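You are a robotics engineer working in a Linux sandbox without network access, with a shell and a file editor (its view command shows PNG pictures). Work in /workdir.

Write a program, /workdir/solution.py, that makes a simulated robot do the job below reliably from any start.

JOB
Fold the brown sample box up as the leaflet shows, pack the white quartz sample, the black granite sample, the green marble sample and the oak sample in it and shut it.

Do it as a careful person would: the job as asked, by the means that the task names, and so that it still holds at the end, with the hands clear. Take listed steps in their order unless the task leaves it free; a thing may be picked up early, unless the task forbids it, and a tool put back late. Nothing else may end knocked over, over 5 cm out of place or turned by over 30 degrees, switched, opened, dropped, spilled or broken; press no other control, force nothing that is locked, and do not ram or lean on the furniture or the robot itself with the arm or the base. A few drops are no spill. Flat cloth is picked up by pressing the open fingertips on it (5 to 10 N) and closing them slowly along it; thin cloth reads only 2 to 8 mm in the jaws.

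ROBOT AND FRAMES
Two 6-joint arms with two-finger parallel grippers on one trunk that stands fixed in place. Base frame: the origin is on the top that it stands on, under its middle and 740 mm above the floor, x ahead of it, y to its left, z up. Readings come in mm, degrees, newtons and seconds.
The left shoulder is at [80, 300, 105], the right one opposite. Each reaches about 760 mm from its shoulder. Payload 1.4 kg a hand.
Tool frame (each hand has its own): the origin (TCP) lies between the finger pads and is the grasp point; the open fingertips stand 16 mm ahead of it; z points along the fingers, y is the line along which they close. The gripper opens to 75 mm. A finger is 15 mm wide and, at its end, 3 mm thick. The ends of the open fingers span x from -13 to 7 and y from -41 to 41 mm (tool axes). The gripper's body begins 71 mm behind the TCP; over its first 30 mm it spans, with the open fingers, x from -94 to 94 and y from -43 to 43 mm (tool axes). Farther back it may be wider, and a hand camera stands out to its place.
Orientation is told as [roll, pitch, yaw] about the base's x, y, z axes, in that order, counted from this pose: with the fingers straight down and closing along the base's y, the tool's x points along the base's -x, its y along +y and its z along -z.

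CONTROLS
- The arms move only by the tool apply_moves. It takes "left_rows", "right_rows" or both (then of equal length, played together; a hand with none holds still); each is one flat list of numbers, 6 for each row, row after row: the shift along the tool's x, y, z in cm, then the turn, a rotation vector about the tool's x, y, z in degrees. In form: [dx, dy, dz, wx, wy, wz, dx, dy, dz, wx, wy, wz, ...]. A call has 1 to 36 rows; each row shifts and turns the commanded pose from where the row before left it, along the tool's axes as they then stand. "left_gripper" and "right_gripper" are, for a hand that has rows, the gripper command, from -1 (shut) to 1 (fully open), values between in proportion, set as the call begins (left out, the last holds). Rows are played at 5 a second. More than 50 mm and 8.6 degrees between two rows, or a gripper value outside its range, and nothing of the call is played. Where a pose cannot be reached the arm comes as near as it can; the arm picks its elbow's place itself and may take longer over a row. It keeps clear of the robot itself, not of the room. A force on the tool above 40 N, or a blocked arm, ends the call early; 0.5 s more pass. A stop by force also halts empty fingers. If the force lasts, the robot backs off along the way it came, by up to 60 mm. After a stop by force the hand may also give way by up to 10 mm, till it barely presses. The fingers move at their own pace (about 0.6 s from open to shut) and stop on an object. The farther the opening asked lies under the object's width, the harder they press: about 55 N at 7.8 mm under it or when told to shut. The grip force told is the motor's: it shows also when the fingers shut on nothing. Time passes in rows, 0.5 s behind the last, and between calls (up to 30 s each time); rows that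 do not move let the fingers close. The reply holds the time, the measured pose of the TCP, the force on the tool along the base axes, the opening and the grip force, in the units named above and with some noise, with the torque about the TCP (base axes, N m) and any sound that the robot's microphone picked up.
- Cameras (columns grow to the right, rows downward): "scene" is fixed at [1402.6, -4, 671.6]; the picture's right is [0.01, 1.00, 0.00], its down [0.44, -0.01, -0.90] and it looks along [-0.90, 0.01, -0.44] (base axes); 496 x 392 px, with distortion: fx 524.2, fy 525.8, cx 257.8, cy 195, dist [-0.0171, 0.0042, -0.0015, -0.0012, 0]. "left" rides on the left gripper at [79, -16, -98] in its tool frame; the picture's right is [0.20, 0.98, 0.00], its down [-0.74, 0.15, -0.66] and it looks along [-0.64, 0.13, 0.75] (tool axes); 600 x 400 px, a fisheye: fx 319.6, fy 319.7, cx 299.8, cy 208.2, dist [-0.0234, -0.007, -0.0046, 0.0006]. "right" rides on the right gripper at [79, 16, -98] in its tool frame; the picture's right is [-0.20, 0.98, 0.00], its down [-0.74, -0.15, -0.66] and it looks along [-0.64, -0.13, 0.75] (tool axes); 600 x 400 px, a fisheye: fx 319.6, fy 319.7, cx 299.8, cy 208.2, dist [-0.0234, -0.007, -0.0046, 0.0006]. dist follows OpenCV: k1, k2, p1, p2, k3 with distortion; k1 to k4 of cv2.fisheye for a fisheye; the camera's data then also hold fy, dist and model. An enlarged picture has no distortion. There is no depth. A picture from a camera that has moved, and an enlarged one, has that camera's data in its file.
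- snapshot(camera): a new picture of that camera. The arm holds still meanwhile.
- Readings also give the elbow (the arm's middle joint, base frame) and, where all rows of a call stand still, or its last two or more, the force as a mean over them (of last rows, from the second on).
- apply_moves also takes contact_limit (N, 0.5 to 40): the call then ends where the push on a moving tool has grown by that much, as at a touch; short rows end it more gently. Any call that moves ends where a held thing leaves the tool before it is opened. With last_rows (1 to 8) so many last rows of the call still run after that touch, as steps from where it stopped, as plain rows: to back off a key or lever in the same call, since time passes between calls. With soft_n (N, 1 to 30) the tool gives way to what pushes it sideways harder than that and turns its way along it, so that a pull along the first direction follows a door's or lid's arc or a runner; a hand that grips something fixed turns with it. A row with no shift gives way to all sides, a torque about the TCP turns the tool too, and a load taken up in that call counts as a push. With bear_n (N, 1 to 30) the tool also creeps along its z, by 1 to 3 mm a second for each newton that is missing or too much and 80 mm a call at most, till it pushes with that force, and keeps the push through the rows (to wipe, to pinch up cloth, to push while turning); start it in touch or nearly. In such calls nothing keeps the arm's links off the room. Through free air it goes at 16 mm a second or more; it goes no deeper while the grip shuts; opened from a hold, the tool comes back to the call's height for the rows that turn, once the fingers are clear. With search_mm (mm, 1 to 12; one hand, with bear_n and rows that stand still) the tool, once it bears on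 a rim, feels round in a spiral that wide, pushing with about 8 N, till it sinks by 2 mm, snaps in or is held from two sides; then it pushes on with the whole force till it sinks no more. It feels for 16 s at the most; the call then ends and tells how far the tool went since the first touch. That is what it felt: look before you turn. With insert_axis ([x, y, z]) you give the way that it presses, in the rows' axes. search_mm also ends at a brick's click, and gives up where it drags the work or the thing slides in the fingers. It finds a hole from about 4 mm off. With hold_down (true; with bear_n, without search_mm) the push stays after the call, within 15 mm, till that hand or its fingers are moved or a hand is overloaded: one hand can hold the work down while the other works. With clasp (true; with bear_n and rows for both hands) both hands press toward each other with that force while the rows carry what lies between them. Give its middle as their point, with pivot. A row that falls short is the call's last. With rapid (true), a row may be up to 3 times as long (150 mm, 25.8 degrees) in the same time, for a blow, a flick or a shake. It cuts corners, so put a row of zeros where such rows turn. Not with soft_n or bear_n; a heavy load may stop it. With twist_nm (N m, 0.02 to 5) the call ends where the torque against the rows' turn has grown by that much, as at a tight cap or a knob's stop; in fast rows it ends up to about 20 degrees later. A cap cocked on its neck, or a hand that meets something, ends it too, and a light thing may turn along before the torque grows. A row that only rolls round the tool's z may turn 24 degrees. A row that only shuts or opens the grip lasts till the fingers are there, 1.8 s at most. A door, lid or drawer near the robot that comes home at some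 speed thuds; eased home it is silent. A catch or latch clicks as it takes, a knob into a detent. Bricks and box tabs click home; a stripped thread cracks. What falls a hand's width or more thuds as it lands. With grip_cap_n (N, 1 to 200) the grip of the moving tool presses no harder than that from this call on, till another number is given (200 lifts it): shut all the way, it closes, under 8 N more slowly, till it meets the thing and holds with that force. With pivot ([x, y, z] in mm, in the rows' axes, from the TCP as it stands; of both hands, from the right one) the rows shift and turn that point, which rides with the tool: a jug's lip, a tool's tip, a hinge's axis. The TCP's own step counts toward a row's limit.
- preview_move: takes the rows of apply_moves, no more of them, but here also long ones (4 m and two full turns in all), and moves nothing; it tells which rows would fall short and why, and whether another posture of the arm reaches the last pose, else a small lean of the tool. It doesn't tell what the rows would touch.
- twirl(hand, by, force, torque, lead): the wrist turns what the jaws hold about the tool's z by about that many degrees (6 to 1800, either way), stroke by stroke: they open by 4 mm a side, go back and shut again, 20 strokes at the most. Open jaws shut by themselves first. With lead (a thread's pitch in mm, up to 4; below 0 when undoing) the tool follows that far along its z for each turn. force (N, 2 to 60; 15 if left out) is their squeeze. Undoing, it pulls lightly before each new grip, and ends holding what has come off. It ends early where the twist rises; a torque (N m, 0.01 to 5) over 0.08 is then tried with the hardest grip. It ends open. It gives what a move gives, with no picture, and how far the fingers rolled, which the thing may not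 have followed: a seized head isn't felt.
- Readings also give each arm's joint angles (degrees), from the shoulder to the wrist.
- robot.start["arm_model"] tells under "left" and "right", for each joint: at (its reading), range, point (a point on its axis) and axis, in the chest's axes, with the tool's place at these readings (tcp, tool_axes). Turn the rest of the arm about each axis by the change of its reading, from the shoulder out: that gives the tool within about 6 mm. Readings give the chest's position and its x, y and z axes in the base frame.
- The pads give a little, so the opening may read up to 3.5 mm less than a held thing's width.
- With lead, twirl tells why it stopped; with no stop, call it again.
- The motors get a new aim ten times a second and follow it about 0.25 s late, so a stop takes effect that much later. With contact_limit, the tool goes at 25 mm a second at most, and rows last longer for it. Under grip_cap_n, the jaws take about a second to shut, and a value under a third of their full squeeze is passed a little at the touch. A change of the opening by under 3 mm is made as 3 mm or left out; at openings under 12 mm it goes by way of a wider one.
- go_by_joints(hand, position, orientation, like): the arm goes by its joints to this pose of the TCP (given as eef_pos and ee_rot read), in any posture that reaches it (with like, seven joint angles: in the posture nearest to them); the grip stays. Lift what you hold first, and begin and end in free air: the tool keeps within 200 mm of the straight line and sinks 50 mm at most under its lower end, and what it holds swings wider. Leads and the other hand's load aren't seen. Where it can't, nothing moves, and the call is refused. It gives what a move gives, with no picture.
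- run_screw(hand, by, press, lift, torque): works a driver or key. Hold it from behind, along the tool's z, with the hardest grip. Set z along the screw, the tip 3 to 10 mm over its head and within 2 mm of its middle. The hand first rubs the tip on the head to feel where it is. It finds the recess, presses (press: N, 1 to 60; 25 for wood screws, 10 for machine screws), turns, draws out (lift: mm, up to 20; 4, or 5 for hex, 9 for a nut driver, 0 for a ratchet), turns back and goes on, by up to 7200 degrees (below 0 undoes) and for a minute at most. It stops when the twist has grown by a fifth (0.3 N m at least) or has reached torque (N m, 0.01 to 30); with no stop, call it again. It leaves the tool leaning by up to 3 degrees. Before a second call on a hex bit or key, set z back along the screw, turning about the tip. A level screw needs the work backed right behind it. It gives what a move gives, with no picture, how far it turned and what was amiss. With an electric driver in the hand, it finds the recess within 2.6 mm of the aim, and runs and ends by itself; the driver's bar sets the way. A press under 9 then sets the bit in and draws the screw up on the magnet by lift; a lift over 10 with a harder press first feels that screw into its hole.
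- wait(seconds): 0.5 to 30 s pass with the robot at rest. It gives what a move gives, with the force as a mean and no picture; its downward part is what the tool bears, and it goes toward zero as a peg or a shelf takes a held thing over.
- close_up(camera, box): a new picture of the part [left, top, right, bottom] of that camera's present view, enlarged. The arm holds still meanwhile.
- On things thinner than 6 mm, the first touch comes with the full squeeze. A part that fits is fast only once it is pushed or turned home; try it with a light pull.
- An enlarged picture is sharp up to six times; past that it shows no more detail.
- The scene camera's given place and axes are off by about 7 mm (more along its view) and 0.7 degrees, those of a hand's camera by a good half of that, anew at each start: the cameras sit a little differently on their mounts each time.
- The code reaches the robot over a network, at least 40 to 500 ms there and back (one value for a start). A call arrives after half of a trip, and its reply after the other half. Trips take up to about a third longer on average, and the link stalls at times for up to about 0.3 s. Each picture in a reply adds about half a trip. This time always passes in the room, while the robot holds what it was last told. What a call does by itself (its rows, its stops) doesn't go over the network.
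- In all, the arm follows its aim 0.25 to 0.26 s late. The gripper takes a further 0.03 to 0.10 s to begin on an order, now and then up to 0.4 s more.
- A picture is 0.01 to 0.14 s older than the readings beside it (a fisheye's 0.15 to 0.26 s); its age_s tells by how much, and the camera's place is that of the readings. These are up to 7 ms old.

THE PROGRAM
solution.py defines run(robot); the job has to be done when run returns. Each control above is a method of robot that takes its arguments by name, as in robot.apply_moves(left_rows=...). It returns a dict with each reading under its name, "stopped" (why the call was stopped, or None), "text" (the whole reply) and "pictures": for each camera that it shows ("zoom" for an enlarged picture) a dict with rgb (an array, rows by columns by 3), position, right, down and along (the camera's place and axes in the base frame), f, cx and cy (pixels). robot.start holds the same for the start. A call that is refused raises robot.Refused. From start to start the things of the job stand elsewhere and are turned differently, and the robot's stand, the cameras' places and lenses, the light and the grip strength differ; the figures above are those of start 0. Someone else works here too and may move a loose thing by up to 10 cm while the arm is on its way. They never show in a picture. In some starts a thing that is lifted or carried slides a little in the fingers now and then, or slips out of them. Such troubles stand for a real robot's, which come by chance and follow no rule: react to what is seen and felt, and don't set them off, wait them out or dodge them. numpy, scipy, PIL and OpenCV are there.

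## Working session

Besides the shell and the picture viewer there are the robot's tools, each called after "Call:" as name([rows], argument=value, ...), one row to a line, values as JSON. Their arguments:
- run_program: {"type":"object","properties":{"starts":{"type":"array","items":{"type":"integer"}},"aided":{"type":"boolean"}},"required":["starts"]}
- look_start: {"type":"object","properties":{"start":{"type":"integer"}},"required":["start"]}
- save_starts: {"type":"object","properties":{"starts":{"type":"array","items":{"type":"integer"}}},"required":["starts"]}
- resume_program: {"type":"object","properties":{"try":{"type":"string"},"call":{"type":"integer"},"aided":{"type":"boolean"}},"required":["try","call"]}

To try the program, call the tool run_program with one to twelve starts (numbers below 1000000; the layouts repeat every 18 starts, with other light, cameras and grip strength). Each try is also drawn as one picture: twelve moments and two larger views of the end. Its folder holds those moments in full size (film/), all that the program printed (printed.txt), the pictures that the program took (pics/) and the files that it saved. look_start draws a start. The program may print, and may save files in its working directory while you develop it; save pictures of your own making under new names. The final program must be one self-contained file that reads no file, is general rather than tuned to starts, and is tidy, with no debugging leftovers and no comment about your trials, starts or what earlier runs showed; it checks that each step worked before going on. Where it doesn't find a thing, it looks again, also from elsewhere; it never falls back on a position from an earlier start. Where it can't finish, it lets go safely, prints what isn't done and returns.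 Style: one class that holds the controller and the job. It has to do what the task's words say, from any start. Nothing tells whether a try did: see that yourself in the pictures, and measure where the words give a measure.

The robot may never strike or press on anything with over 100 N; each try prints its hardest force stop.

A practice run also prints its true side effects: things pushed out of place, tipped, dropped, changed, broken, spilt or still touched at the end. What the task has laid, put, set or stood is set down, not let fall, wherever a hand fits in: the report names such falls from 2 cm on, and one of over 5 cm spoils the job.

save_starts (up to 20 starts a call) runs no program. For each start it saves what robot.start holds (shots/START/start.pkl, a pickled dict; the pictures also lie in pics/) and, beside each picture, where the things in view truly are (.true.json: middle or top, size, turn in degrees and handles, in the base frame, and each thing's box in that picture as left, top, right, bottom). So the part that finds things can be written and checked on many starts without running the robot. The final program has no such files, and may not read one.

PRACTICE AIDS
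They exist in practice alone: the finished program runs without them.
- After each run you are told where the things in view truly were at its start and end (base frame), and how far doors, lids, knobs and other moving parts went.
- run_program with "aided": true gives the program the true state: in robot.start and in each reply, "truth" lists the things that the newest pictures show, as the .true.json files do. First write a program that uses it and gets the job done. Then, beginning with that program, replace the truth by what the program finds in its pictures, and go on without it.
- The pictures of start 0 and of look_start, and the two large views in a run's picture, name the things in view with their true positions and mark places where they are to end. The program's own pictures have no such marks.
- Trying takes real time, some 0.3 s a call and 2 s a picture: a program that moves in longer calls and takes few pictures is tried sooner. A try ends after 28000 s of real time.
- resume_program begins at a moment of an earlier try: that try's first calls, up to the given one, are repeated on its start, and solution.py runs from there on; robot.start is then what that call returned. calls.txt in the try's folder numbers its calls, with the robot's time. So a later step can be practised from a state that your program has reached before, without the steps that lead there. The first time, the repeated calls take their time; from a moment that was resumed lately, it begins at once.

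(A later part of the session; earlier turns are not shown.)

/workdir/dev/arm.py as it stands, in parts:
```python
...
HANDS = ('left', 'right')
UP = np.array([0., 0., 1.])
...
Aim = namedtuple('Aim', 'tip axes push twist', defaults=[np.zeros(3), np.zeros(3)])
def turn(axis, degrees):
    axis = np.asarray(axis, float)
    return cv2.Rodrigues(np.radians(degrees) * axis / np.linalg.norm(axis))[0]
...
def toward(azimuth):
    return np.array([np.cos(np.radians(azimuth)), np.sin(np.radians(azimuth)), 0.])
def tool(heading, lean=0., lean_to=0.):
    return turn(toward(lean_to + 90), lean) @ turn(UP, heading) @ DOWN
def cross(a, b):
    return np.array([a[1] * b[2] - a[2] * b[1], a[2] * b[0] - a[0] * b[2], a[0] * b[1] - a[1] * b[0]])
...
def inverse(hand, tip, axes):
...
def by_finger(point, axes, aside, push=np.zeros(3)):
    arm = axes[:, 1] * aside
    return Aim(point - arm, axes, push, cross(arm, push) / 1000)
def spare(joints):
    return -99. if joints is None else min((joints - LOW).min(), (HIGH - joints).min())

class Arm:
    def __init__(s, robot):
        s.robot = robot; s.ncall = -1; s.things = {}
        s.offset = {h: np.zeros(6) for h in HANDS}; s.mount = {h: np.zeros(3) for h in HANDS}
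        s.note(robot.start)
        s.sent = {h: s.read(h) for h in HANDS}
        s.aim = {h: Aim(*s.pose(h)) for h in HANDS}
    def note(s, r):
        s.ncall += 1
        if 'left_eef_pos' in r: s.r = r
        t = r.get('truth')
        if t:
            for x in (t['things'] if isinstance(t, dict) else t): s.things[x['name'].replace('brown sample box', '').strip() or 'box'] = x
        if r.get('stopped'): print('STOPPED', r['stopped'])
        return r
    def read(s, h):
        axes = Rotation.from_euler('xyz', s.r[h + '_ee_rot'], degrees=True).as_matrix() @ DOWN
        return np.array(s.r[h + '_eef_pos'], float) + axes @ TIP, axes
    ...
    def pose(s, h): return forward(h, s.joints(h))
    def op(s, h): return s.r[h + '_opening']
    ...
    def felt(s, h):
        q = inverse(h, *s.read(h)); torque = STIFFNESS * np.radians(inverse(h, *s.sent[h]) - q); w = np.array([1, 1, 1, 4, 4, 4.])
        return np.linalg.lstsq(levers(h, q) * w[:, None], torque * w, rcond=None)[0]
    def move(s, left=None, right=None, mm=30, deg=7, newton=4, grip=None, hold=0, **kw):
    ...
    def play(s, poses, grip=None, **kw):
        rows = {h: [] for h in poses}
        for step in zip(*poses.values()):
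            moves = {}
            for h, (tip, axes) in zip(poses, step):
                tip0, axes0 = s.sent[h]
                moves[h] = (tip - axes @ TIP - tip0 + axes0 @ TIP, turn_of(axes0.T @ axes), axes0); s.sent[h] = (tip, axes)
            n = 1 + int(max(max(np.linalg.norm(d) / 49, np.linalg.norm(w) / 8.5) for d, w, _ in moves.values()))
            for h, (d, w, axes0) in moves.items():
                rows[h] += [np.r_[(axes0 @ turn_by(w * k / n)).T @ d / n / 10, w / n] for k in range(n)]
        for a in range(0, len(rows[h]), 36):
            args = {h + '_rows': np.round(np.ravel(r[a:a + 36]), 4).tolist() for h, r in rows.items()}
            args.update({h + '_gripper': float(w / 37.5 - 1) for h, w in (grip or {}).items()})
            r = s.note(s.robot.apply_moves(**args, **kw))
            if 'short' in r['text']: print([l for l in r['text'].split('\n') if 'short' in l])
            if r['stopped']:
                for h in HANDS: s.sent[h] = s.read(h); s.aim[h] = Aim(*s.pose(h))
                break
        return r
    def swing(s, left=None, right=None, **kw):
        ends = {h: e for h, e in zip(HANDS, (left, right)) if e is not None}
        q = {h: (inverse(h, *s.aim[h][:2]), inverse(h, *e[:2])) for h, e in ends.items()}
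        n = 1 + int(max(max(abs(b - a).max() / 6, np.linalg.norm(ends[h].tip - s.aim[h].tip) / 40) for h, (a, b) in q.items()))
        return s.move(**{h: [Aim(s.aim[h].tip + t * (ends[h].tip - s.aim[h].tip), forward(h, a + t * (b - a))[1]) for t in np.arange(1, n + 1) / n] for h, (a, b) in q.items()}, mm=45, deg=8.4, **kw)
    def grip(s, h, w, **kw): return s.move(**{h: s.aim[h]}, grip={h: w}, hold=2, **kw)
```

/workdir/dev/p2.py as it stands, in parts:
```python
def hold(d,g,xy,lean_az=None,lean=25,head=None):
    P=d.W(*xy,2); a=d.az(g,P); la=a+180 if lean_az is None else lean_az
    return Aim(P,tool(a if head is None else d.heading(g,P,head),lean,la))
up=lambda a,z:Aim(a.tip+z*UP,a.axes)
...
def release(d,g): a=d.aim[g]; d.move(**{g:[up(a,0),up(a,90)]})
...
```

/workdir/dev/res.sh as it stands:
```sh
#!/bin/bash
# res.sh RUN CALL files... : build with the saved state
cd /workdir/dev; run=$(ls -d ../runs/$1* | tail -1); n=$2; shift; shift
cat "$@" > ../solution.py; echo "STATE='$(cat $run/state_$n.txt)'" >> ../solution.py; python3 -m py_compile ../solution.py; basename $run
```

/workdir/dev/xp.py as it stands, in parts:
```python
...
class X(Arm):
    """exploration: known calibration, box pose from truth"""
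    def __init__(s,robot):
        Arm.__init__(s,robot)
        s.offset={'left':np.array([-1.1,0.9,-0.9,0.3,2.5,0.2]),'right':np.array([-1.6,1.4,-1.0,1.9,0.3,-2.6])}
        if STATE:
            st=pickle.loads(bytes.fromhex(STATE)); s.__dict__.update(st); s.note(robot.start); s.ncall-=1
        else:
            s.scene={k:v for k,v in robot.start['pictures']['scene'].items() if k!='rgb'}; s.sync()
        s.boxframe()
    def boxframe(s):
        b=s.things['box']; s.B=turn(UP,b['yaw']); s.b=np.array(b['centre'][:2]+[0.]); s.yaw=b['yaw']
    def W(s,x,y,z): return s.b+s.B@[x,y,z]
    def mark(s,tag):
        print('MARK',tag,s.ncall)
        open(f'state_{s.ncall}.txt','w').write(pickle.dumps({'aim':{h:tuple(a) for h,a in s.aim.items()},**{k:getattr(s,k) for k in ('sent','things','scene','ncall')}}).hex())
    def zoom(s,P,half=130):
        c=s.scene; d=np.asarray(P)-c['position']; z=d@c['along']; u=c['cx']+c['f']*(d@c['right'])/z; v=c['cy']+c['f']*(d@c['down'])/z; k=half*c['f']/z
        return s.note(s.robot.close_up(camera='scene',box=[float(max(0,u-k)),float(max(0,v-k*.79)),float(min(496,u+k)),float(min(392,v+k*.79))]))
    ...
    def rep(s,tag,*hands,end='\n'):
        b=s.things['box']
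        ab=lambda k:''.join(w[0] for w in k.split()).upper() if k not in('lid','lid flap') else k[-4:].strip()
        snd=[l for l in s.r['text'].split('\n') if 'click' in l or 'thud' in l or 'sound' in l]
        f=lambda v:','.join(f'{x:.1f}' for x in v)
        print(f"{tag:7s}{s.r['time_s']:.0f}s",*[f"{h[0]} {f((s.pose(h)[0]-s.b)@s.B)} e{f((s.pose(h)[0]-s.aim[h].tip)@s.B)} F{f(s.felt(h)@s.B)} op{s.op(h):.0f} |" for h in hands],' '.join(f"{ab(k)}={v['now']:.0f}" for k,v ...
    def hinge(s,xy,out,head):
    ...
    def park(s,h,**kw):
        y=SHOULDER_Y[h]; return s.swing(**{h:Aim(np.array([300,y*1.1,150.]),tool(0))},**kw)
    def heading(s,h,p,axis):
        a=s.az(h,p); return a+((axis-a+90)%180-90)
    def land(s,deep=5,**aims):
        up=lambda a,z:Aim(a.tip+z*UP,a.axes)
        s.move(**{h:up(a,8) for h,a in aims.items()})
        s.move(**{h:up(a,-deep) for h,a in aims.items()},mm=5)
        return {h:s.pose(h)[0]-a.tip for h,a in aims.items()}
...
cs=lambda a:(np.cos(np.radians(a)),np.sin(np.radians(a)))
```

View /workdir/pics/tmp.png

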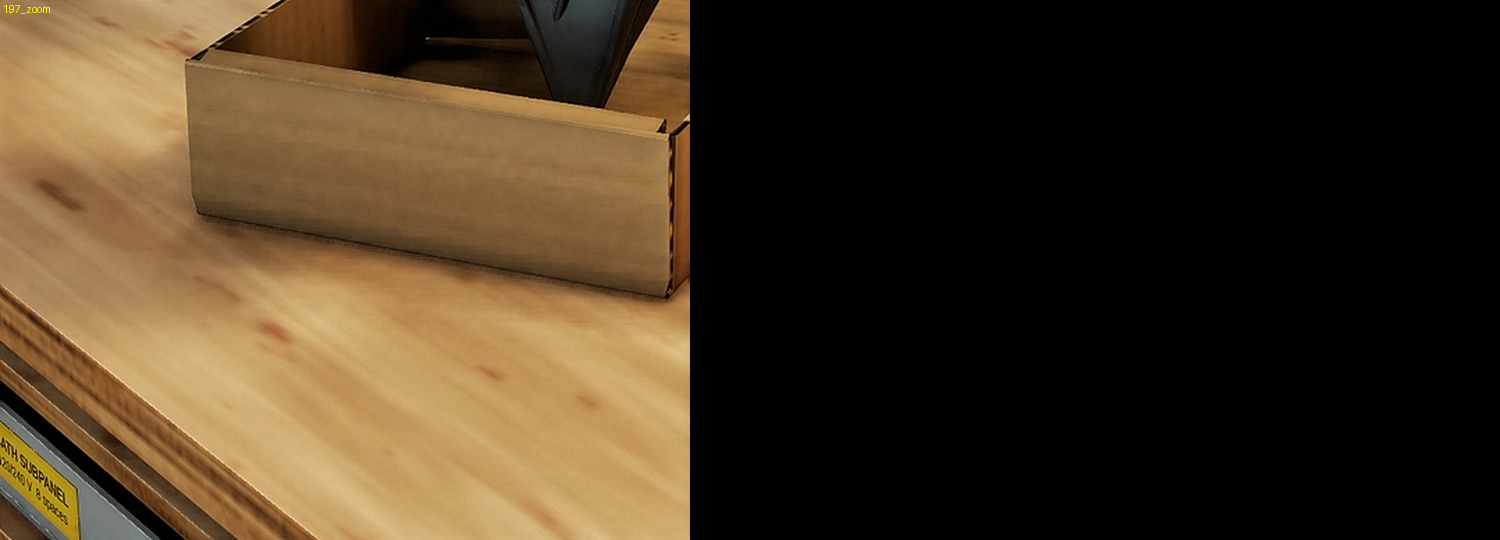

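```bash
cd /workdir/dev; cat > p4.py <<'E'
def seat(d,h):
    d.boxframe(); P=d.W(0,-72,52); R=tool(d.heading(h,P,d.yaw+90))
    d.move(**{h:[Aim(P+35*UP,R)]},grip={h:0},hold=2); d.move(**{h:[Aim(P+8*UP,R)]}); d.rep('above',h)
    d.move(**{h:[Aim(P-5*UP,R)]},mm=5); d.rep('on',h)
    for f in (6,12,20):
        d.move(**{h:Aim(P-5*UP,R,-f*UP)}); d.rep('seat',h)
    d.move(**{h:[Aim(P,R),Aim(P+40*UP,R)]}); d.rep('off',h)
def carry(d,h,to,yaw,tilt=0,lift=2):
    d.boxframe(); b0,y0=d.b.copy(),d.yaw; P=d.W(0,-73,22); hd=d.heading(h,P,y0)
    def A(t,z):
        y=y0+t*(yaw-y0); return Aim(b0+t*(np.r_[to,0]-b0)+turn(UP,y)@[0,-73,22+z],tool(hd+y-y0,tilt,y))
    d.swing(**{h:A(0,60)},grip={h:36}); d.move(**{h:A(0,0)},mm=15); d.grip(h,3); d.rep('grip',h)
    d.move(**{h:[A(t,lift) for t in np.linspace(0,1,8)]},mm=12); d.rep('moved',h)
    d.move(**{h:A(1,0)}); d.grip(h,36); d.move(**{h:A(1,60)}); d.rep('left',h); d.boxframe()
def fold(d,h,g,xy,out,L,hxy,push,F=15,ln=4.5,w=40,T0=5.9,hlean=25,hturn=0,wait=0,flip=0):
    d.boxframe(); o=d.W(*xy,0); az=d.yaw+out; u=toward(az); head=d.heading(h,o,az+90)+flip
    sg=np.sign(tool(head)[:,1]@u); e=np.zeros(3)
    def A(r,z,lean,fd=0,fz=0): return by_finger(o+e+u*r+z*UP,tool(head,lean,az),sg*w/2,fd*u+fz*UP)
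    G=hold(d,g,hxy,az+180+hturn,hlean,az+90); P=G.tip
    def pad(): p,R=d.pose(h); b=p+R[:,1]*sg*d.op(h)/2-o; return b@u,b[2]
    def rep(t):
        d.rep(t,end=''); print(' pad %.1f %.1f op %.1f F'%(*pad(),d.op(h)),d.felt(h)@d.B)
    d.swing(**{h:A(L+7,70,ln),g:up(G,70)},grip={h:w,g:0})
    E=d.land(**{h:A(L+7,0,ln),g:G}); e=E[h]*UP; P=P+E[g]
    H=lambda f=0,fz=15:Aim(P,G.axes,-fz*UP+u*f/2)
    d.move(**{g:[H(0,4),H()]})
    def arc(th,f,lean):
        c,s=cs(th); T=min(T0,th/3.4)
        d.move(**{h:A((L-4)*c+1.5*s,min((L-2)*s,L-10),lean,-f*c-T*s,-f*s+T*c),g:H(f*c+T*s)},mm=4); rep(f'th{th}')
    d.move(**{h:[A(L+7,0,ln,0,-3),A(L-2,0,ln,-7,-4),A(L-4,0,ln,-F,-6)],g:[H(),H(5),H(F)]},newton=3); rep('load')
    arc(15,F,ln-5); arc(36,F,ln-11)
    d.move(**{h:[A(L-4,12,0,-3),A(L+7,12,ln)],g:H()},mm=8); rep('let')
    ln=10
    d.move(**{h:A(L+7,-3,ln)},mm=6)
    d.move(**{h:[A(L+7,0,ln,0,-2),A(L-2,0,ln,-6,-2),A(L-4,0,ln,-11,-2)],g:[H(),H(5),H(11)]},newton=3); rep('load')
    for th,f in ((25,11),(45,8),(60,5),(85,2)): arc(th,f,ln-th/8)
    d.move(**{h:[A(25,L-10,0),A(25,L+15,0)],g:H()},mm=15); rep('free'); w=0
    d.move(**{h:[A(L+3,L+15,0)]},grip={h:0},hold=2); d.move(**{h:[A(L+3,18,0)]})
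    for p in push: d.move(**{h:A(*p)},mm=8); rep('push')
    if wait: d.note(d.robot.wait(seconds=wait)); rep('held')
    d.move(**{h:[A(push[-1][0],25,0),A(0,50,0),A(30,90,0)],g:[H(),H(0,0),Aim(P+80*UP,G.axes)]},mm=15); rep('off')
OVER=[(5,27,0,-3,0),(-18,24,0,-3,-2),(-27,14,0,-1,-4),(-29,8,0,0,-4)]
E
cat > e19.py <<'E'
def run(robot):
    d=X(robot)
    release(d,'left'); d.park('left')
    seat(d,'right')
    carry(d,'right',(385,-65),82,tilt=-15); d.mark('moved'); d.zoom(d.W(0,100,0),250)
    fold(d,'right','left',(-71.8,205),180,39.2,(20,205),OVER); d.mark('lw')
    fold(d,'left','right',(71.8,205),0,39.2,(-20,205),OVER); d.mark('rw'); d.zoom(d.W(0,200,0),150)
E
./res.sh 038 157 arm.py xp.py p2.py p4.py e19.py; cat mock.py
```

```text
038_start6
# dry run of solution.py on a perfect robot (no physics): catches crashes and limits
import sys,pickle,json,copy,numpy as np,os,io,contextlib
from scipy.spatial.transform import Rotation as Ro
D=np.diag([-1.,1,-1])
class M:
    class Refused(Exception): pass
    def __init__(s,n,box):
        s.start=pickle.load(open(f'/workdir/shots/{n}/start.pkl','rb')); s.r={k:v for k,v in s.start.items() if k!='pictures'}
        s.r['truth']=[{'name':'brown sample box','centre':[box[0],box[1],2],'yaw':box[2],'tilt':0}]; s.start['truth']=s.r['truth']; s.r['text']=''; s.r['stopped']=None
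    def out(s): return copy.deepcopy(s.r)
    def go_by_joints(s,hand,position,orientation): s.r[hand+'_eef_pos']=position; s.r[hand+'_ee_rot']=orientation; return s.out()
    def apply_moves(s,**k):
        for h in('left','right'):
            if h+'_gripper' in k: s.r[h+'_opening']=(k[h+'_gripper']+1)*37.5; assert h+'_rows' in k
            if h+'_rows' in k:
                p=np.array(s.r[h+'_eef_pos'],float); R=Ro.from_euler('xyz',s.r[h+'_ee_rot'],degrees=True).as_matrix()@D
                for w in np.reshape(k[h+'_rows'],(-1,6)): p=p+R@w[:3]*10; R=R@Ro.from_rotvec(np.radians(w[3:])).as_matrix()
                s.r[h+'_eef_pos']=list(p); s.r[h+'_ee_rot']=list(Ro.from_matrix(R@D).as_euler('xyz',degrees=True))
        return s.out()
    def close_up(s,**k): return s.out()
    snapshot=wait=close_up
os.makedirs('/tmp/mock',exist_ok=True); os.chdir('/tmp/mock')
g={}; exec(compile(open('/workdir/solution.py').read(),'solution.py','exec'),g)
m=M(int(sys.argv[1]),[float(v) for v in sys.argv[2:5]])
if g.get('STATE'):
    st=pickle.loads(bytes.fromhex(g['STATE'])); b=st['things']['box']; m.r['truth'][0].update(centre=b['centre'],yaw=b['yaw'])
    for h,(p,R) in st['sent'].items(): m.go_by_joints(h,list(p-R@g['TIP']),list(Ro.from_matrix(R@D).as_euler('xyz',degrees=True)))
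    m.start=m.out()
f=io.StringIO()
try:
    with contextlib.redirect_stdout(f): g['run'](m)
finally:
    L=f.getvalue().split('\n'); last=''; n=0
    for l in L:
        if l.startswith('LIMIT'):
            if last is not None: print('after',last[:12],l)
            last=None
        elif not l.startswith('  '): last=l
    print('mock end:',L[-2][:60] if len(L)>1 else '')
```

Call:
resume_program(try="runs/038_start6", call=157, aided=true)

```text
start 6: the program ran to its end; ended at 378 s after 62 calls; force stops 0; side effects: none; picture: runs/039_start6/film.png
truly, at the start (base frame, mm): brown sample box middle [239.0, -90.0, 2.0], turned 73.0 degrees; white quartz sample middle [400.0, 159.0, 14.0], turned -176.0 degrees; brown sample box inside top [237.0, -89.0, 3.0], turned 73.0 degrees; black granite sample middle [308.0, 244.0, 14.0], turned -176.0 degrees; green marble sample middle [321.0, 148.0, 14.0], turned -168.0 degrees; oak sample middle [388.0, 254.0, 14.0], turned -175.0 degrees; blue sample tray middle [354.0, 201.0, 6.0], turned -172.0 degrees; brown sample box left front ear middle [307.0, -216.0, 2.0], turned to -0.0 degrees (shut 90.0, open 0.0); brown sample box inner wall middle [387.0, -135.0, 2.0], turned to -0.0 degrees (shut 90.0, open 0.0); brown sample box wall top middle [361.0, -127.0, 2.0], turned to -0.0 degrees (shut 90.0, open 0.0); brown sample box front wall middle [335.0, -119.0, 2.0], turned to -0.0 degrees (shut 90.0, open 0.0); brown sample box left side middle [209.0, -186.0, 2.0], turned to -0.0 degrees (shut 90.0, open 0.0); brown sample box right front ear middle [366.0, -24.0, 2.0], turned to -0.0 degrees (shut 90.0, open 0.0); brown sample box right side middle [268.0, 6.0, 2.0], turned to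 -0.0 degrees (shut 90.0, open 0.0); brown sample box left back ear middle [114.0, -157.0, 2.0], turned to 0.0 degrees (shut 90.0, open 0.0); brown sample box right back ear middle [172.0, 35.0, 2.0], turned to 0.0 degrees (shut 90.0, open 0.0)
truly, at the end (base frame, mm): brown sample box middle [362.0, -88.0, 2.0], turned 87.0 degrees; white quartz sample middle [400.0, 159.0, 14.0], turned -176.0 degrees; brown sample box inside top [360.0, -88.0, 3.0], turned 87.0 degrees; black granite sample middle [308.0, 244.0, 14.0], turned -176.0 degrees; green marble sample middle [321.0, 148.0, 14.0], turned -168.0 degrees; oak sample middle [388.0, 254.0, 14.0], turned -175.0 degrees; brown sample box left lid wing middle [159.0, -169.0, 2.0], turned to -0.1 degrees (shut 90.0, open 0.0); brown sample box right lid wing middle [167.0, 12.0, 2.0], turned to 0.2 degrees (shut 90.0, open 0.0); brown sample box lid middle [166.0, -79.0, 2.0], turned to -0.0 degrees (shut 90.0, open 0.0); brown sample box lid flap middle [75.0, -75.0, 2.0], turned to 0.2 degrees (shut 90.0, open 0.0); brown sample box left back ear middle [279.0, -135.0, 26.0], turned to 73.7 degrees (shut 90.0, open 0.0); brown sample box right back ear middle [282.0, -32.0, 26.0], turned to 68.5 degrees (shut 90.0, open 0.0); brown sample box back wall middle [262.0, -83.0, 2.0], turned to 0.0 degrees (shut 90.0, open 0.0); brown sample box right side middle [366.0, -11.0, 26.0], turned to 88.9 degrees (shut 90.0, open 0.0); brown sample box left side middle [359.0, -165.0, 26.0], turned to 88.9 degrees (shut 90.0, open 0.0); blue sample tray middle [354.0, 201.0, 6.0], turned -172.0 degrees
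truly, parts that move: brown sample box left front ear turns from 90 (shut) to 0 (open) degrees: -0 at the start, -0 to 89.6 on the way, 89.6 at the end; brown sample box inner wall turns from 90 (shut) to 0 (open) degrees: -0 at the start, -0 to 104 on the way, 94.9 at the end; brown sample box wall top turns from 90 (shut) to 0 (open) degrees: -0 at the start, -0 to 94.9 on the way, 84.2 at the end; brown sample box front wall turns from 90 (shut) to 0 (open) degrees: -0 at the start, -0 to 89.9 on the way, 89.4 at the end; brown sample box left side turns from 90 (shut) to 0 (open) degrees: -0 at the start, -0 to 89.7 on the way, 88.9 at the end; brown sample box right front ear turns from 90 (shut) to 0 (open) degrees: -0 at the start, -0 to -0 on the way, -0 at the end; brown sample box right side turns from 90 (shut) to 0 (open) degrees: -0 at the start, -0 to 89.7 on the way, 88.9 at the end; brown sample box left back ear turns from 90 (shut) to 0 (open) degrees: 0 at the start, 0 to 74.3 on the way, 73.7 at the end
p 0.0 F [ 8.5 -0.9 14.3]
push   341s LFE=90 IW=95 WT=84 FW=89 LS=89 RFE=90 RS=89 LBE=74 RBE=68 | 382 -57 2 81 0 pad 47.7 1.1 op 0.0 F [ 8.3 -0.3 11.3]
push   342s LFE=90 IW=95 WT=84 FW=89 LS=89 RFE=90 RS=89 LBE=74 RBE=68 | 382 -57 2 81 0 pad 48.1 0.8 op 0.0 F [7.9 0.3 6. ]
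off    345s LFE=90 IW=95 WT=84 FW=89 LS=89 RFE=90 RS=89 LBE=74 RBE=68 | 382 -57 2 81 0 pad 97.6 83.9 op 0.0 F [10.1 -1.2 11.9]
MARK lw 196
["right hand out of reach, approached as far as the arm can: row 3 (row 3: the arm would meet the robot's body; short by 4.0 mm and 0.0 degrees)"]
load   352s LFE=90 IW=95 WT=84 FW=89 LS=89 RFE=90 RS=89 LBE=74 RBE=68 | 365 -83 2 87 0 pad -51.6 35.7 op 40.0 F [-4.4 -0.3 -7.1]
th15   354s LFE=90 IW=95 WT=84 FW=89 LS=89 RFE=90 RS=89 LBE=74 RBE=68 | 366 -82 2 87 0 pad -63.1 53.3 op 40.0 F [-4.1 -0.3 -7.5]
th36   355s LFE=90 IW=95 WT=84 FW=89 LS=89 RFE=90 RS=89 LBE=74 RBE=68 | 366 -82 2 87 0 pad -74.2 49.8 op 40.0 F [-2.8 -0.3 -6.6]
let    357s LFE=90 IW=95 WT=84 FW=89 LS=89 RFE=90 RS=89 LBE=74 RBE=68 | 363 -86 2 87 0 pad 45.2 28.9 op 40.0 F [-1.4  0.3 -7.4]
load   360s LFE=90 IW=95 WT=84 FW=89 LS=89 RFE=90 RS=89 LBE=74 RBE=68 | 363 -86 2 87 0 pad -25.0 35.3 op 40.0 F [-4.5 -0.3 -7.6]
th25   362s LFE=90 IW=95 WT=84 FW=89 LS=89 RFE=90 RS=89 LBE=74 RBE=68 | 363 -86 2 87 0 pad -41.5 57.8 op 40.0 F [-3.9 -0.5 -7.2]
th45   363s LFE=90 IW=95 WT=84 FW=89 LS=89 RFE=90 RS=89 LBE=74 RBE=68 | 363 -86 2 87 0 pad -33.1 57.2 op 40.0 F [-3.5 -0.1 -7.8]
th60   364s LFE=90 IW=95 WT=84 FW=89 LS=89 RFE=90 RS=89 LBE=74 RBE=68 | 363 -86 2 87 0 pad -28.3 55.2 op 40.0 F [-2.9 -0.  -8. ]
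th85   366s LFE=90 IW=95 WT=84 FW=89 LS=89 RFE=90 RS=89 LBE=74 RBE=68 | 363 -86 2 87 0 pad -34.9 50.9 op 40.0 F [-2.1  0.  -7.5]
free   367s LFE=90 IW=95 WT=84 FW=89 LS=89 RFE=90 RS=89 LBE=74 RBE=68 | 362 -88 2 87 0 pad 25.3 69.8 op 40.0 F [-0.7  0.2 -5.8]
push   371s LFE=90 IW=95 WT=84 FW=89 LS=89 RFE=90 RS=89 LBE=74 RBE=68 | 362 -88 2 87 0 pad -12.2 49.8 op 0.0 F [-2.   0.3 -8.3]
push   373s LFE=90 IW=95 WT=84 FW=89 LS=89 RFE=90 RS=89 LBE=74 RBE=68 | 362 -88 2 87 0 pad -35.5 44.1 op 0.0 F [-1.8  0.2 -7.9]
push   374s LFE=90 IW=95 WT=84 FW=89 LS=89 RFE=90 RS=89 LBE=74 RBE=68 | 362 -88 2 87 0 pad -31.6 28.8 op 0.0 F [-1.2  0.5 -8.1]
push   375s LFE=90 IW=95 WT=84 FW=89 LS=89 RFE=90 RS=89 LBE=74 RBE=68 | 362 -88 2 87 0 pad -28.3 22.8 op 0.0 F [-0.9  0.5 -8.6]
off    378s LFE=90 IW=95 WT=84 FW=89 LS=89 RFE=90 RS=89 LBE=74 RBE=68 | 362 -88 2 87 0 pad 31.7 105.9 op 0.0 F [-1.   0.6 -6.3]
MARK rw 218
```

```bash
cd /workdir; head -30 runs/039_start6/printed.txt | sed 's/LFE=90 //; s/LS=89 RFE=90 RS=89 LBE=74 RBE=6. //' | cut -c1-260
```

```text
above  287s r -0.5,-72.7,60.0 e-0.5,-0.7,0.0 F0.1,0.0,-0.1 op0 | IW=102 WT=77 FW=90 | 274 -47 2 75 0
on     289s r -0.6,-72.4,49.7 e-0.6,-0.4,2.7 F0.3,0.1,-1.3 op0 | IW=102 WT=77 FW=90 | 274 -47 2 75 0
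seat   290s r -0.7,-72.1,47.9 e-0.7,-0.1,0.9 F0.4,-0.1,-6.4 op0 | IW=98 WT=81 FW=90 | 274 -47 2 75 0 heard: click, click
seat   291s r -0.7,-72.2,47.1 e-0.7,-0.2,0.1 F0.6,-0.3,-12.0 op0 | IW=98 WT=81 FW=90 | 274 -47 2 75 0
seat   292s r -0.2,-71.1,45.2 e-0.2,0.9,-1.8 F0.6,-0.6,-19.1 op0 | IW=95 WT=84 FW=90 | 274 -47 2 75 0
off    294s r -1.0,-71.9,90.7 e-1.0,0.1,-1.3 F0.1,-0.2,0.5 op0 | IW=94 WT=85 FW=89 | 274 -47 2 75 0
grip   301s r -0.6,-74.2,24.0 e-0.6,-1.2,2.0 F0.3,0.0,-1.0 op9 | IW=96 WT=85 FW=90 | 273 -47 2 75 0
moved  305s r 20.0,-185.3,24.3 e-0.3,-1.0,0.3 F0.1,0.1,-0.1 op9 | IW=96 WT=85 FW=90 | 384 -61 4 83 0
left   309s r 19.4,-185.3,82.9 e-0.9,-1.0,0.9 F0.1,0.1,-0.3 op36 | IW=95 WT=84 FW=89 | 383 -60 2 83 0
MARK moved 173
load   320s IW=95 WT=84 FW=89 | 384 -61 2 83 0 pad 33.6 1.2 op 41.2 F [15.6  0.9 -5.3]
STOPPED stopped in row 2 (right hand): the arm was blocked (hand on something outside); the commanded pose is now the measured one
['right hand out of reach, approached as far as the arm can: row 2 (row 2: the arm would meet the other arm; short by 8.0 mm and 1.0 degrees)']
th15   321s IW=95 WT=84 FW=89 | 379 -64 2 84 0 pad 45.3 4.4 op 40.0 F [0. 0. 0.]
['right hand out of reach, approached as far as the arm can: row 2 (row 2: the arm would meet the other arm; short by 6.0 mm and 1.0 degrees)']
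th36   322s IW=95 WT=84 FW=89 | 382 -59 2 81 0 pad -0.5 11.4 op 40.0 F [8.  0.5 4.7]
let    324s IW=95 WT=84 FW=89 | 382 -58 2 81 0 pad 127.0 11.5 op 40.0 F [11.2  0.3  3.1]
load   327s IW=95 WT=84 FW=89 | 382 -58 2 81 0 pad 71.3 3.5 op 40.0 F [ 19.3  -0.2 -13.9]
th25   329s IW=95 WT=84 FW=89 | 382 -58 2 81 0 pad 29.8 23.6 op 40.0 F [14.7  0.6 -8.4]
th45   330s IW=95 WT=84 FW=89 | 382 -58 2 81 0 pad 39.5 24.6 op 40.0 F [10.9  0.5 -2.4]
th60   331s IW=95 WT=84 FW=89 | 382 -58 2 81 0 pad 46.6 22.3 op 40.0 F [8.9 0.2 3.5]
th85   333s IW=95 WT=84 FW=89 | 382 -58 2 81 0 pad 41.1 16.0 op 40.0 F [ 7.3 -0.4 11.1]
free   334s IW=95 WT=84 FW=89 | 382 -58 2 81 0 pad 100.8 48.5 op 40.0 F [10.2 -1.1 14.3]
push   338s IW=95 WT=84 FW=89 | 382 -57 2 81 0 pad 65.8 18.3 op 0.0 F [ 9.5 -0.2 10.5]
push   340s IW=95 WT=84 FW=89 | 382 -57 2 81 0 pad 45.4 9.1 op 0.0 F [ 8.5 -0.9 14.3]
push   341s IW=95 WT=84 FW=89 | 382 -57 2 81 0 pad 47.7 1.1 op 0.0 F [ 8.3 -0.3 11.3]
push   342s IW=95 WT=84 FW=89 | 382 -57 2 81 0 pad 48.1 0.8 op 0.0 F [7.9 0.3 6. ]
off    345s IW=95 WT=84 FW=89 | 382 -57 2 81 0 pad 97.6 83.9 op 0.0 F [10.1 -1.2 11.9]
MARK lw 196
["right hand out of reach, approached as far as the arm can: row 3 (row 3: the arm would meet the robot's body; short by 4.0 mm and 0.0 degrees)"]
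```

View /workdir/runs/039_start6/film.png

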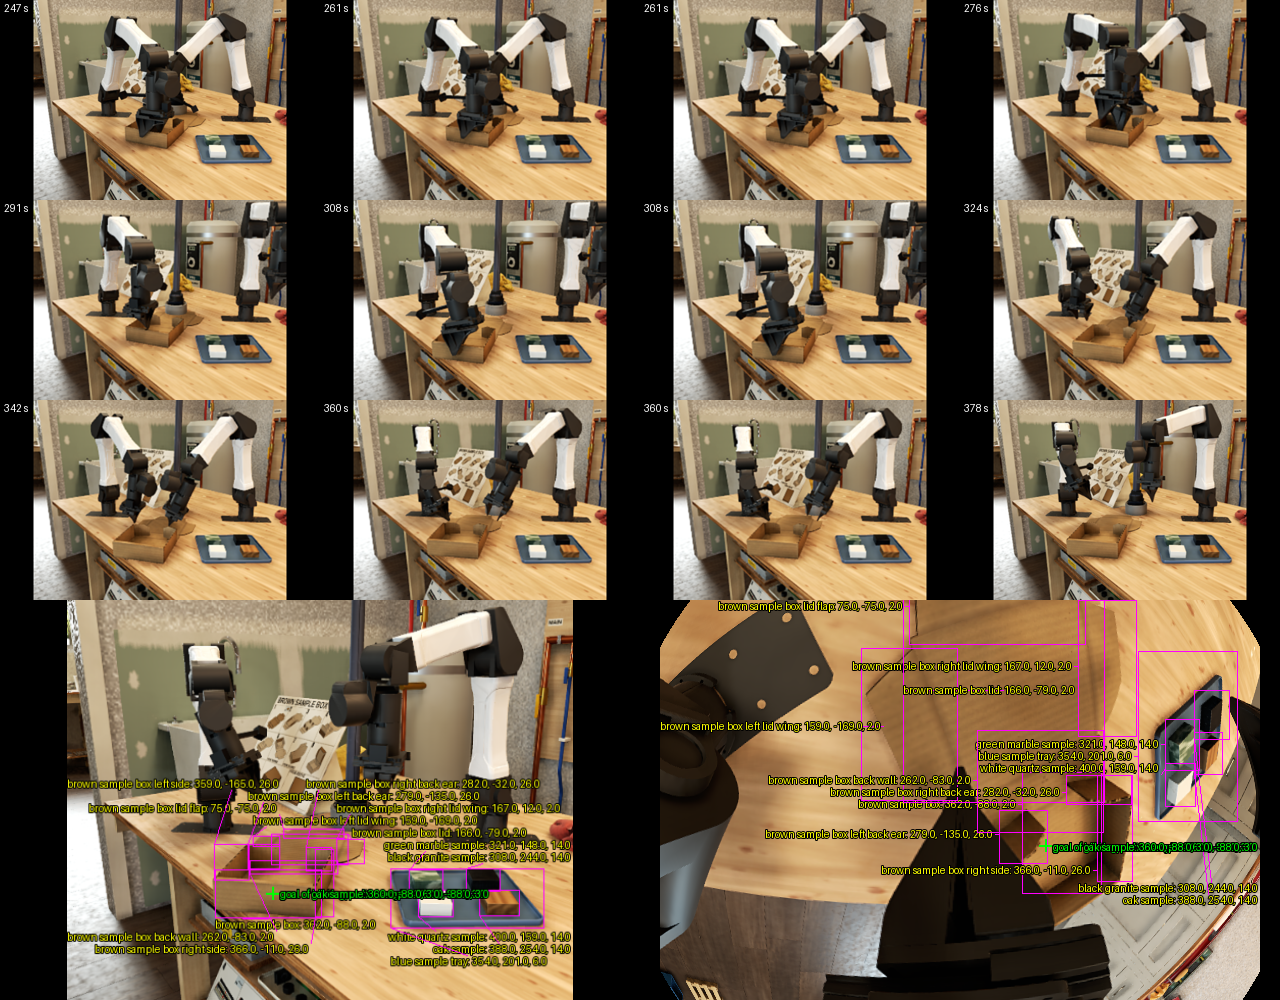

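```bash
cd /workdir/dev
python3 - <<'E'
s=open('arm.py').read()
s=s.replace("""            if 'short' in r['text']: print([l for l in r['text'].split('\\n') if 'short' in l])""","""            if 'short by' in r['text']: print([l for l in r['text'].split('\\n') if 'short' in l]); raise SystemExit""")
open('arm.py','w').write(s)
s=open('xp.py').read()
s=s.replace("if 'now' in v and abs(v['now'])>1.5)","if 'now' in v and abs(v['now'])>1.5 and ab(k) not in s.hide)").replace("    def __init__(s,robot):\n        Arm","    hide=()\n    def __init__(s,robot):\n        Arm")
open('xp.py','w').write(s)
E
cat > e19.py <<'E'
def run(robot):
    d=X(robot); d.hide=('LFE','RFE','IW','WT','FW')
    fold(d,'right','left',(-71.8,205),180,39.2,(58,195),OVER,hlean=30); d.mark('lw')
    fold(d,'left','right',(71.8,205),0,39.2,(-58,175),OVER,hlean=25); d.mark('rw'); d.zoom(d.W(0,200,0),150)
E
./res.sh 039 173 arm.py xp.py p2.py p4.py e19.py; python3 mock.py 6 0 0 0
```

```text
039_start6
mock end: MARK rw 217
```

Call:
resume_program(try="runs/039_start6", call=173, aided=true)

```text
start 6: the program ran to its end; ended at 377 s after 45 calls; force stops 0; side effects: none; picture: runs/040_start6/film.png
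truly, at the start (base frame, mm): brown sample box middle [239.0, -90.0, 2.0], turned 73.0 degrees; white quartz sample middle [400.0, 159.0, 14.0], turned -176.0 degrees; brown sample box inside top [237.0, -89.0, 3.0], turned 73.0 degrees; black granite sample middle [308.0, 244.0, 14.0], turned -176.0 degrees; green marble sample middle [321.0, 148.0, 14.0], turned -168.0 degrees; oak sample middle [388.0, 254.0, 14.0], turned -175.0 degrees; blue sample tray middle [354.0, 201.0, 6.0], turned -172.0 degrees; brown sample box left front ear middle [307.0, -216.0, 2.0], turned to -0.0 degrees (shut 90.0, open 0.0); brown sample box inner wall middle [387.0, -135.0, 2.0], turned to -0.0 degrees (shut 90.0, open 0.0); brown sample box wall top middle [361.0, -127.0, 2.0], turned to -0.0 degrees (shut 90.0, open 0.0); brown sample box front wall middle [335.0, -119.0, 2.0], turned to -0.0 degrees (shut 90.0, open 0.0); brown sample box left side middle [209.0, -186.0, 2.0], turned to -0.0 degrees (shut 90.0, open 0.0); brown sample box right front ear middle [366.0, -24.0, 2.0], turned to -0.0 degrees (shut 90.0, open 0.0); brown sample box right side middle [268.0, 6.0, 2.0], turned to -0.0 degrees (shut 90.0, open 0.0); brown sample box left back ear middle [114.0, -157.0, 2.0], turned to 0.0 degrees (shut 90.0, open 0.0); brown sample box right back ear middle [172.0, 35.0, 2.0], turned to 0.0 degrees (shut 90.0, open 0.0)
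truly, at the end (base frame, mm): brown sample box middle [382.0, -49.0, 2.0], turned 86.0 degrees; white quartz sample middle [400.0, 159.0, 14.0], turned -176.0 degrees; brown sample box inside top [380.0, -49.0, 3.0], turned 86.0 degrees; black granite sample middle [308.0, 244.0, 14.0], turned -176.0 degrees; green marble sample middle [321.0, 148.0, 14.0], turned -168.0 degrees; oak sample middle [388.0, 254.0, 14.0], turned -175.0 degrees; brown sample box left lid wing middle [177.0, -127.0, 4.0], turned to 6.2 degrees (shut 90.0, open 0.0); brown sample box right lid wing middle [188.0, 53.0, 2.0], turned to 0.2 degrees (shut 90.0, open 0.0); brown sample box lid middle [186.0, -37.0, 2.0], turned to 0.1 degrees (shut 90.0, open 0.0); brown sample box left back ear middle [298.0, -95.0, 26.0], turned to 73.7 degrees (shut 90.0, open 0.0); brown sample box back wall middle [281.0, -43.0, 2.0], turned to -0.1 degrees (shut 90.0, open 0.0); brown sample box right back ear middle [302.0, 7.0, 26.0], turned to 68.5 degrees (shut 90.0, open 0.0); brown sample box lid flap middle [95.0, -32.0, 2.0], turned to 0.7 degrees (shut 90.0, open 0.0); brown sample box left side middle [377.0, -126.0, 26.0], turned to 88.9 degrees (shut 90.0, open 0.0); brown sample box right side middle [386.0, 27.0, 26.0], turned to 88.9 degrees (shut 90.0, open 0.0); blue sample tray middle [354.0, 201.0, 6.0], turned -172.0 degrees
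truly, parts that move: brown sample box left front ear turns from 90 (shut) to 0 (open) degrees: -0 at the start, -0 to 89.6 on the way, 89.6 at the end; brown sample box inner wall turns from 90 (shut) to 0 (open) degrees: -0 at the start, -0 to 102.2 on the way, 94.9 at the end; brown sample box wall top turns from 90 (shut) to 0 (open) degrees: -0 at the start, -0 to 85 on the way, 84.2 at the end; brown sample box front wall turns from 90 (shut) to 0 (open) degrees: -0 at the start, -0 to 89.6 on the way, 89.4 at the end; brown sample box left side turns from 90 (shut) to 0 (open) degrees: -0 at the start, -0 to 88.9 on the way, 88.9 at the end; brown sample box right front ear turns from 90 (shut) to 0 (open) degrees: -0 at the start, -0 to -0 on the way, -0 at the end; brown sample box right side turns from 90 (shut) to 0 (open) degrees: -0 at the start, -0 to 88.9 on the way, 88.9 at the end; brown sample box left back ear turns from 90 (shut) to 0 (open) degrees: 0 at the start, 0 to 73.8 on the way, 73.7 at the end
  329s LS=89 RS=89 LBE=74 RBE=68 RLW=4 LLW=19 | 383 -60 7 82 4 pad 28.7 25.1 op 40.9 F [10.   0.9  0.7]
th60   330s LS=89 RS=89 LBE=74 RBE=68 RLW=5 LLW=19 | 383 -60 8 82 5 pad 28.2 27.6 op 40.6 F [8.9 1.1 0.8]
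th85   332s LS=89 RS=89 LBE=74 RBE=68 RLW=5 LLW=21 | 383 -60 8 82 5 pad 27.4 27.9 op 40.6 F [9.3 1.6 0.7]
free   333s LS=89 RS=89 LBE=74 RBE=68 LLW=6 | 384 -59 2 83 0 pad 25.5 54.6 op 40.0 F [0.1 0.2 1.1]
push   338s LS=89 RS=89 LBE=74 RBE=68 LLW=6 | 384 -59 2 83 0 pad -14.2 31.8 op 0.0 F [ 0.3  0.2 -0.2]
push   339s LS=89 RS=89 LBE=74 RBE=68 LLW=6 | 384 -59 2 83 0 pad -36.6 26.0 op 0.0 F [ 0.  -0.2  0.3]
push   340s LS=89 RS=89 LBE=74 RBE=68 LLW=6 | 384 -59 2 83 0 pad -31.6 11.4 op 0.0 F [-0.1 -0.1 -0.1]
push   341s LS=89 RS=89 LBE=74 RBE=68 LLW=6 | 384 -59 2 83 0 pad -25.7 4.7 op 0.0 F [-0.  -0.  -0.3]
off    344s LS=89 RS=89 LBE=74 RBE=68 LLW=6 | 384 -59 2 83 0 pad 29.1 89.6 op 0.0 F [-0.4 -0.4  2.1]
MARK lw 195
load   352s LS=89 RS=89 LBE=74 RBE=68 LLW=6 | 385 -57 2 83 0 pad 36.3 0.1 op 41.5 F [-15.9  -0.3  -6.4]
th15   353s LS=89 RS=89 LBE=74 RBE=68 RLW=9 LLW=6 | 383 -52 2 85 1 pad 30.8 7.9 op 41.2 F [-14.3  -2.    1.9]
th36   355s LS=89 RS=89 LBE=74 RBE=68 RLW=13 LLW=6 | 383 -52 4 86 2 pad 29.6 13.6 op 41.5 F [-14.9  -2.4   1.4]
let    357s LS=89 RS=89 LBE=74 RBE=68 LLW=6 | 383 -52 2 85 0 pad 45.6 10.2 op 40.0 F [ 0.3 -0.2  1.5]
load   360s LS=89 RS=89 LBE=74 RBE=68 LLW=6 | 383 -52 2 86 0 pad 31.8 1.2 op 40.9 F [-11.   -0.4  -2.6]
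th25   361s LS=89 RS=89 LBE=74 RBE=68 LLW=6 | 381 -50 2 87 0 pad -37.4 35.0 op 40.0 F [-1.   0.2  1.4]
th45   362s LS=89 RS=89 LBE=74 RBE=68 LLW=6 | 381 -50 2 87 0 pad -36.3 39.0 op 40.0 F [ 0.  -0.1 -0.4]
th60   364s LS=89 RS=89 LBE=74 RBE=68 LLW=6 | 381 -50 2 87 0 pad -30.2 36.1 op 40.0 F [-0.1  0.  -0.4]
th85   365s LS=89 RS=89 LBE=74 RBE=68 LLW=6 | 381 -50 2 87 0 pad -35.9 30.6 op 40.0 F [ 0.2 -0.   0.2]
free   366s LS=89 RS=89 LBE=74 RBE=68 LLW=6 | 381 -50 2 87 0 pad 24.5 51.5 op 40.0 F [ 0.4 -0.4  1.8]
push   371s LS=89 RS=89 LBE=74 RBE=68 LLW=6 | 381 -50 2 87 0 pad -13.7 30.9 op 0.0 F [-0.2  0.  -0.6]
push   372s LS=89 RS=89 LBE=74 RBE=68 LLW=6 | 381 -50 2 87 0 pad -36.0 25.0 op 0.0 F [-0.2  0.  -1. ]
push   373s LS=89 RS=89 LBE=74 RBE=68 LLW=6 | 381 -50 2 87 0 pad -32.6 9.7 op 0.0 F [ 0.1  0.1 -1. ]
push   374s LS=89 RS=89 LBE=74 RBE=68 LLW=6 | 381 -50 2 87 0 pad -29.0 3.5 op 0.0 F [ 0.1  0.2 -1.4]
off    377s LS=89 RS=89 LBE=74 RBE=68 LLW=6 | 382 -49 2 86 0 pad 30.2 88.0 op 0.0 F [ 0.1 -0.1  1.4]
MARK rw 217
```

```bash
cd /workdir/dev; cat > t_w.py <<'E'
exec(open('arm.py').read())
cs=lambda a:(np.cos(np.radians(a)),np.sin(np.radians(a)))
def wingpose(b,yaw,sx,eps,th,tau,e=24,Yg=228):
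    B=turn(UP,yaw); c,s=cs(eps); S=B@[0,c,s]; N=B@[0,-s,c]; X=B[:,0]*sx
    w=X*cs(th)[0]+N*cs(th)[1]
    p=np.r_[b,1.5]+B[:,1]*76.5+S*(Yg-76.5)+X*71.8+w*e
    z=-(S*cs(tau)[0]+w*cs(tau)[1]); x=-(w*cs(tau)[0]-S*cs(tau)[1])
    return p,np.stack([x,np.cross(z,x),z],1)
def flappose(b,yaw,eps,ph,flip,tau=0,e=14):
    B=turn(UP,yaw); c,s=cs(eps); S=B@[0,c,s]; c,s=cs(eps+ph); F=B@[0,c,s]; X=B[:,0]*flip
    p=np.r_[b,1.5]+B[:,1]*76.5+S*191.2+F*e
    z=-(F*cs(tau)[0]+X*cs(tau)[1]); x=X*cs(tau)[0]-F*cs(tau)[1]
    return p,np.stack([x,np.cross(z,x),z],1)
if __name__=='__main__':
  for b in ((300,-100),(330,-40),(280,-40),(370,-70)):
    for yaw in (50,70,90,110,130):
        out=f'{b} {yaw:4d} '
        for h in HANDS:
            for sx in (1,-1):
                r=max((min(spare(inverse(h,*wingpose(b,yaw,sx,eps,th,tau))) for th in (25,60,95,130,158)),eps,tau) for eps in (40,55,70,85) for tau in (0,15,30))
                out+=f' {h[0]}{sx:+d}:{r[0]:4.0f}/{r[1]}/{r[2]:2d}'
            r=max((min(spare(inverse(h,*flappose(b,yaw,eps,ph,fl,tau))) for eps,ph in ((45,10),(35,60),(30,110))),fl,tau) for fl in (1,-1) for tau in (-40,-20,0,20,40))
            out+=f' F:{r[0]:4.0f}/{r[1]:+d}/{r[2]:3d} |'
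        print(out)
E
python3 t_w.py
```

```text
(300, -100)   50  l+1:  42/55/ 0 l-1:  23/40/15 F: -10/-1/-40 | r+1: -99/85/30 r-1: -29/85/30 F:  20/-1/ 40 |
(300, -100)   70  l+1:  15/70/ 0 l-1: -13/40/15 F:  22/+1/ 40 | r+1: -25/85/ 0 r-1:  -7/85/ 0 F:  27/-1/ 40 |
(300, -100)   90  l+1: -10/85/ 0 l-1: -99/85/30 F:  35/+1/ 40 | r+1:  -3/85/ 0 r-1:   6/70/ 0 F:  24/-1/ 40 |
(300, -100)  110  l+1: -99/85/30 l-1: -99/85/30 F:  35/+1/ 40 | r+1:   9/70/ 0 r-1:  14/55/ 0 F: -10/-1/ 20 |
(300, -100)  130  l+1: -99/85/30 l-1: -99/85/30 F: -30/-1/-40 | r+1:  21/55/ 0 r-1:  21/55/ 0 F: -15/+1/-40 |
(330, -40)   50  l+1:  41/55/ 0 l-1:  26/40/15 F: -14/-1/-40 | r+1: -99/85/30 r-1: -41/85/15 F:  24/-1/ 40 |
(330, -40)   70  l+1:  22/40/15 l-1:   2/70/ 0 F:   6/+1/ 40 | r+1: -99/85/30 r-1: -14/85/ 0 F:  38/-1/ 40 |
(330, -40)   90  l+1:  -1/85/ 0 l-1: -52/40/ 0 F:  31/+1/ 40 | r+1: -16/85/ 0 r-1:   5/85/ 0 F:  28/-1/ 40 |
(330, -40)  110  l+1: -25/85/ 0 l-1: -99/85/30 F:  44/+1/ 40 | r+1:   9/70/ 0 r-1:  28/55/ 0 F:  -4/+1/-40 |
(330, -40)  130  l+1: -54/85/ 0 l-1: -99/85/30 F:   9/+1/ 40 | r+1:  34/55/ 0 r-1:  34/55/ 0 F: -15/+1/-40 |
(280, -40)   50  l+1:  36/55/ 0 l-1:  20/40/15 F:  -9/-1/-40 | r+1: -99/85/30 r-1: -41/55/15 F:  13/-1/ 40 |
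(280, -40)   70  l+1:  17/70/ 0 l-1:  -7/70/ 0 F:  20/+1/ 40 | r+1: -99/85/30 r-1: -15/85/15 F:  32/-1/ 40 |
(280, -40)   90  l+1:  -3/85/ 0 l-1: -99/85/30 F:  35/+1/ 40 | r+1: -13/85/ 0 r-1:   3/85/ 0 F:  29/-1/ 40 |
(280, -40)  110  l+1: -29/85/15 l-1: -99/85/30 F:  35/+1/ 40 | r+1:   1/85/ 0 r-1:  16/55/ 0 F:   3/-1/ 40 |
(280, -40)  130  l+1: -62/85/ 0 l-1: -99/85/30 F: -24/-1/-40 | r+1:  19/70/ 0 r-1:  26/55/ 0 F: -11/+1/-40 |
(370, -70)   50  l+1:  45/55/ 0 l-1:  31/40/15 F: -19/-1/-40 | r+1: -99/85/30 r-1: -28/85/15 F:  34/-1/ 40 |
(370, -70)   70  l+1:  27/40/15 l-1:   7/40/15 F:   0/+1/ 40 | r+1: -47/55/ 0 r-1:  -2/85/ 0 F:  35/-1/ 40 |
(370, -70)   90  l+1:  -4/70/ 0 l-1: -99/85/30 F:  30/+1/ 40 | r+1:  -8/55/15 r-1:  17/70/ 0 F:  18/-1/ 40 |
(370, -70)  110  l+1: -37/70/ 0 l-1: -99/85/30 F:  45/+1/ 40 | r+1:  18/40/15 r-1:  33/55/ 0 F:  -9/+1/-40 |
(370, -70)  130  l+1: -99/85/30 l-1: -99/85/30 F: -43/-1/-40 | r+1:  36/55/ 0 r-1:  35/55/ 0 F: -16/-1/-40 |
```

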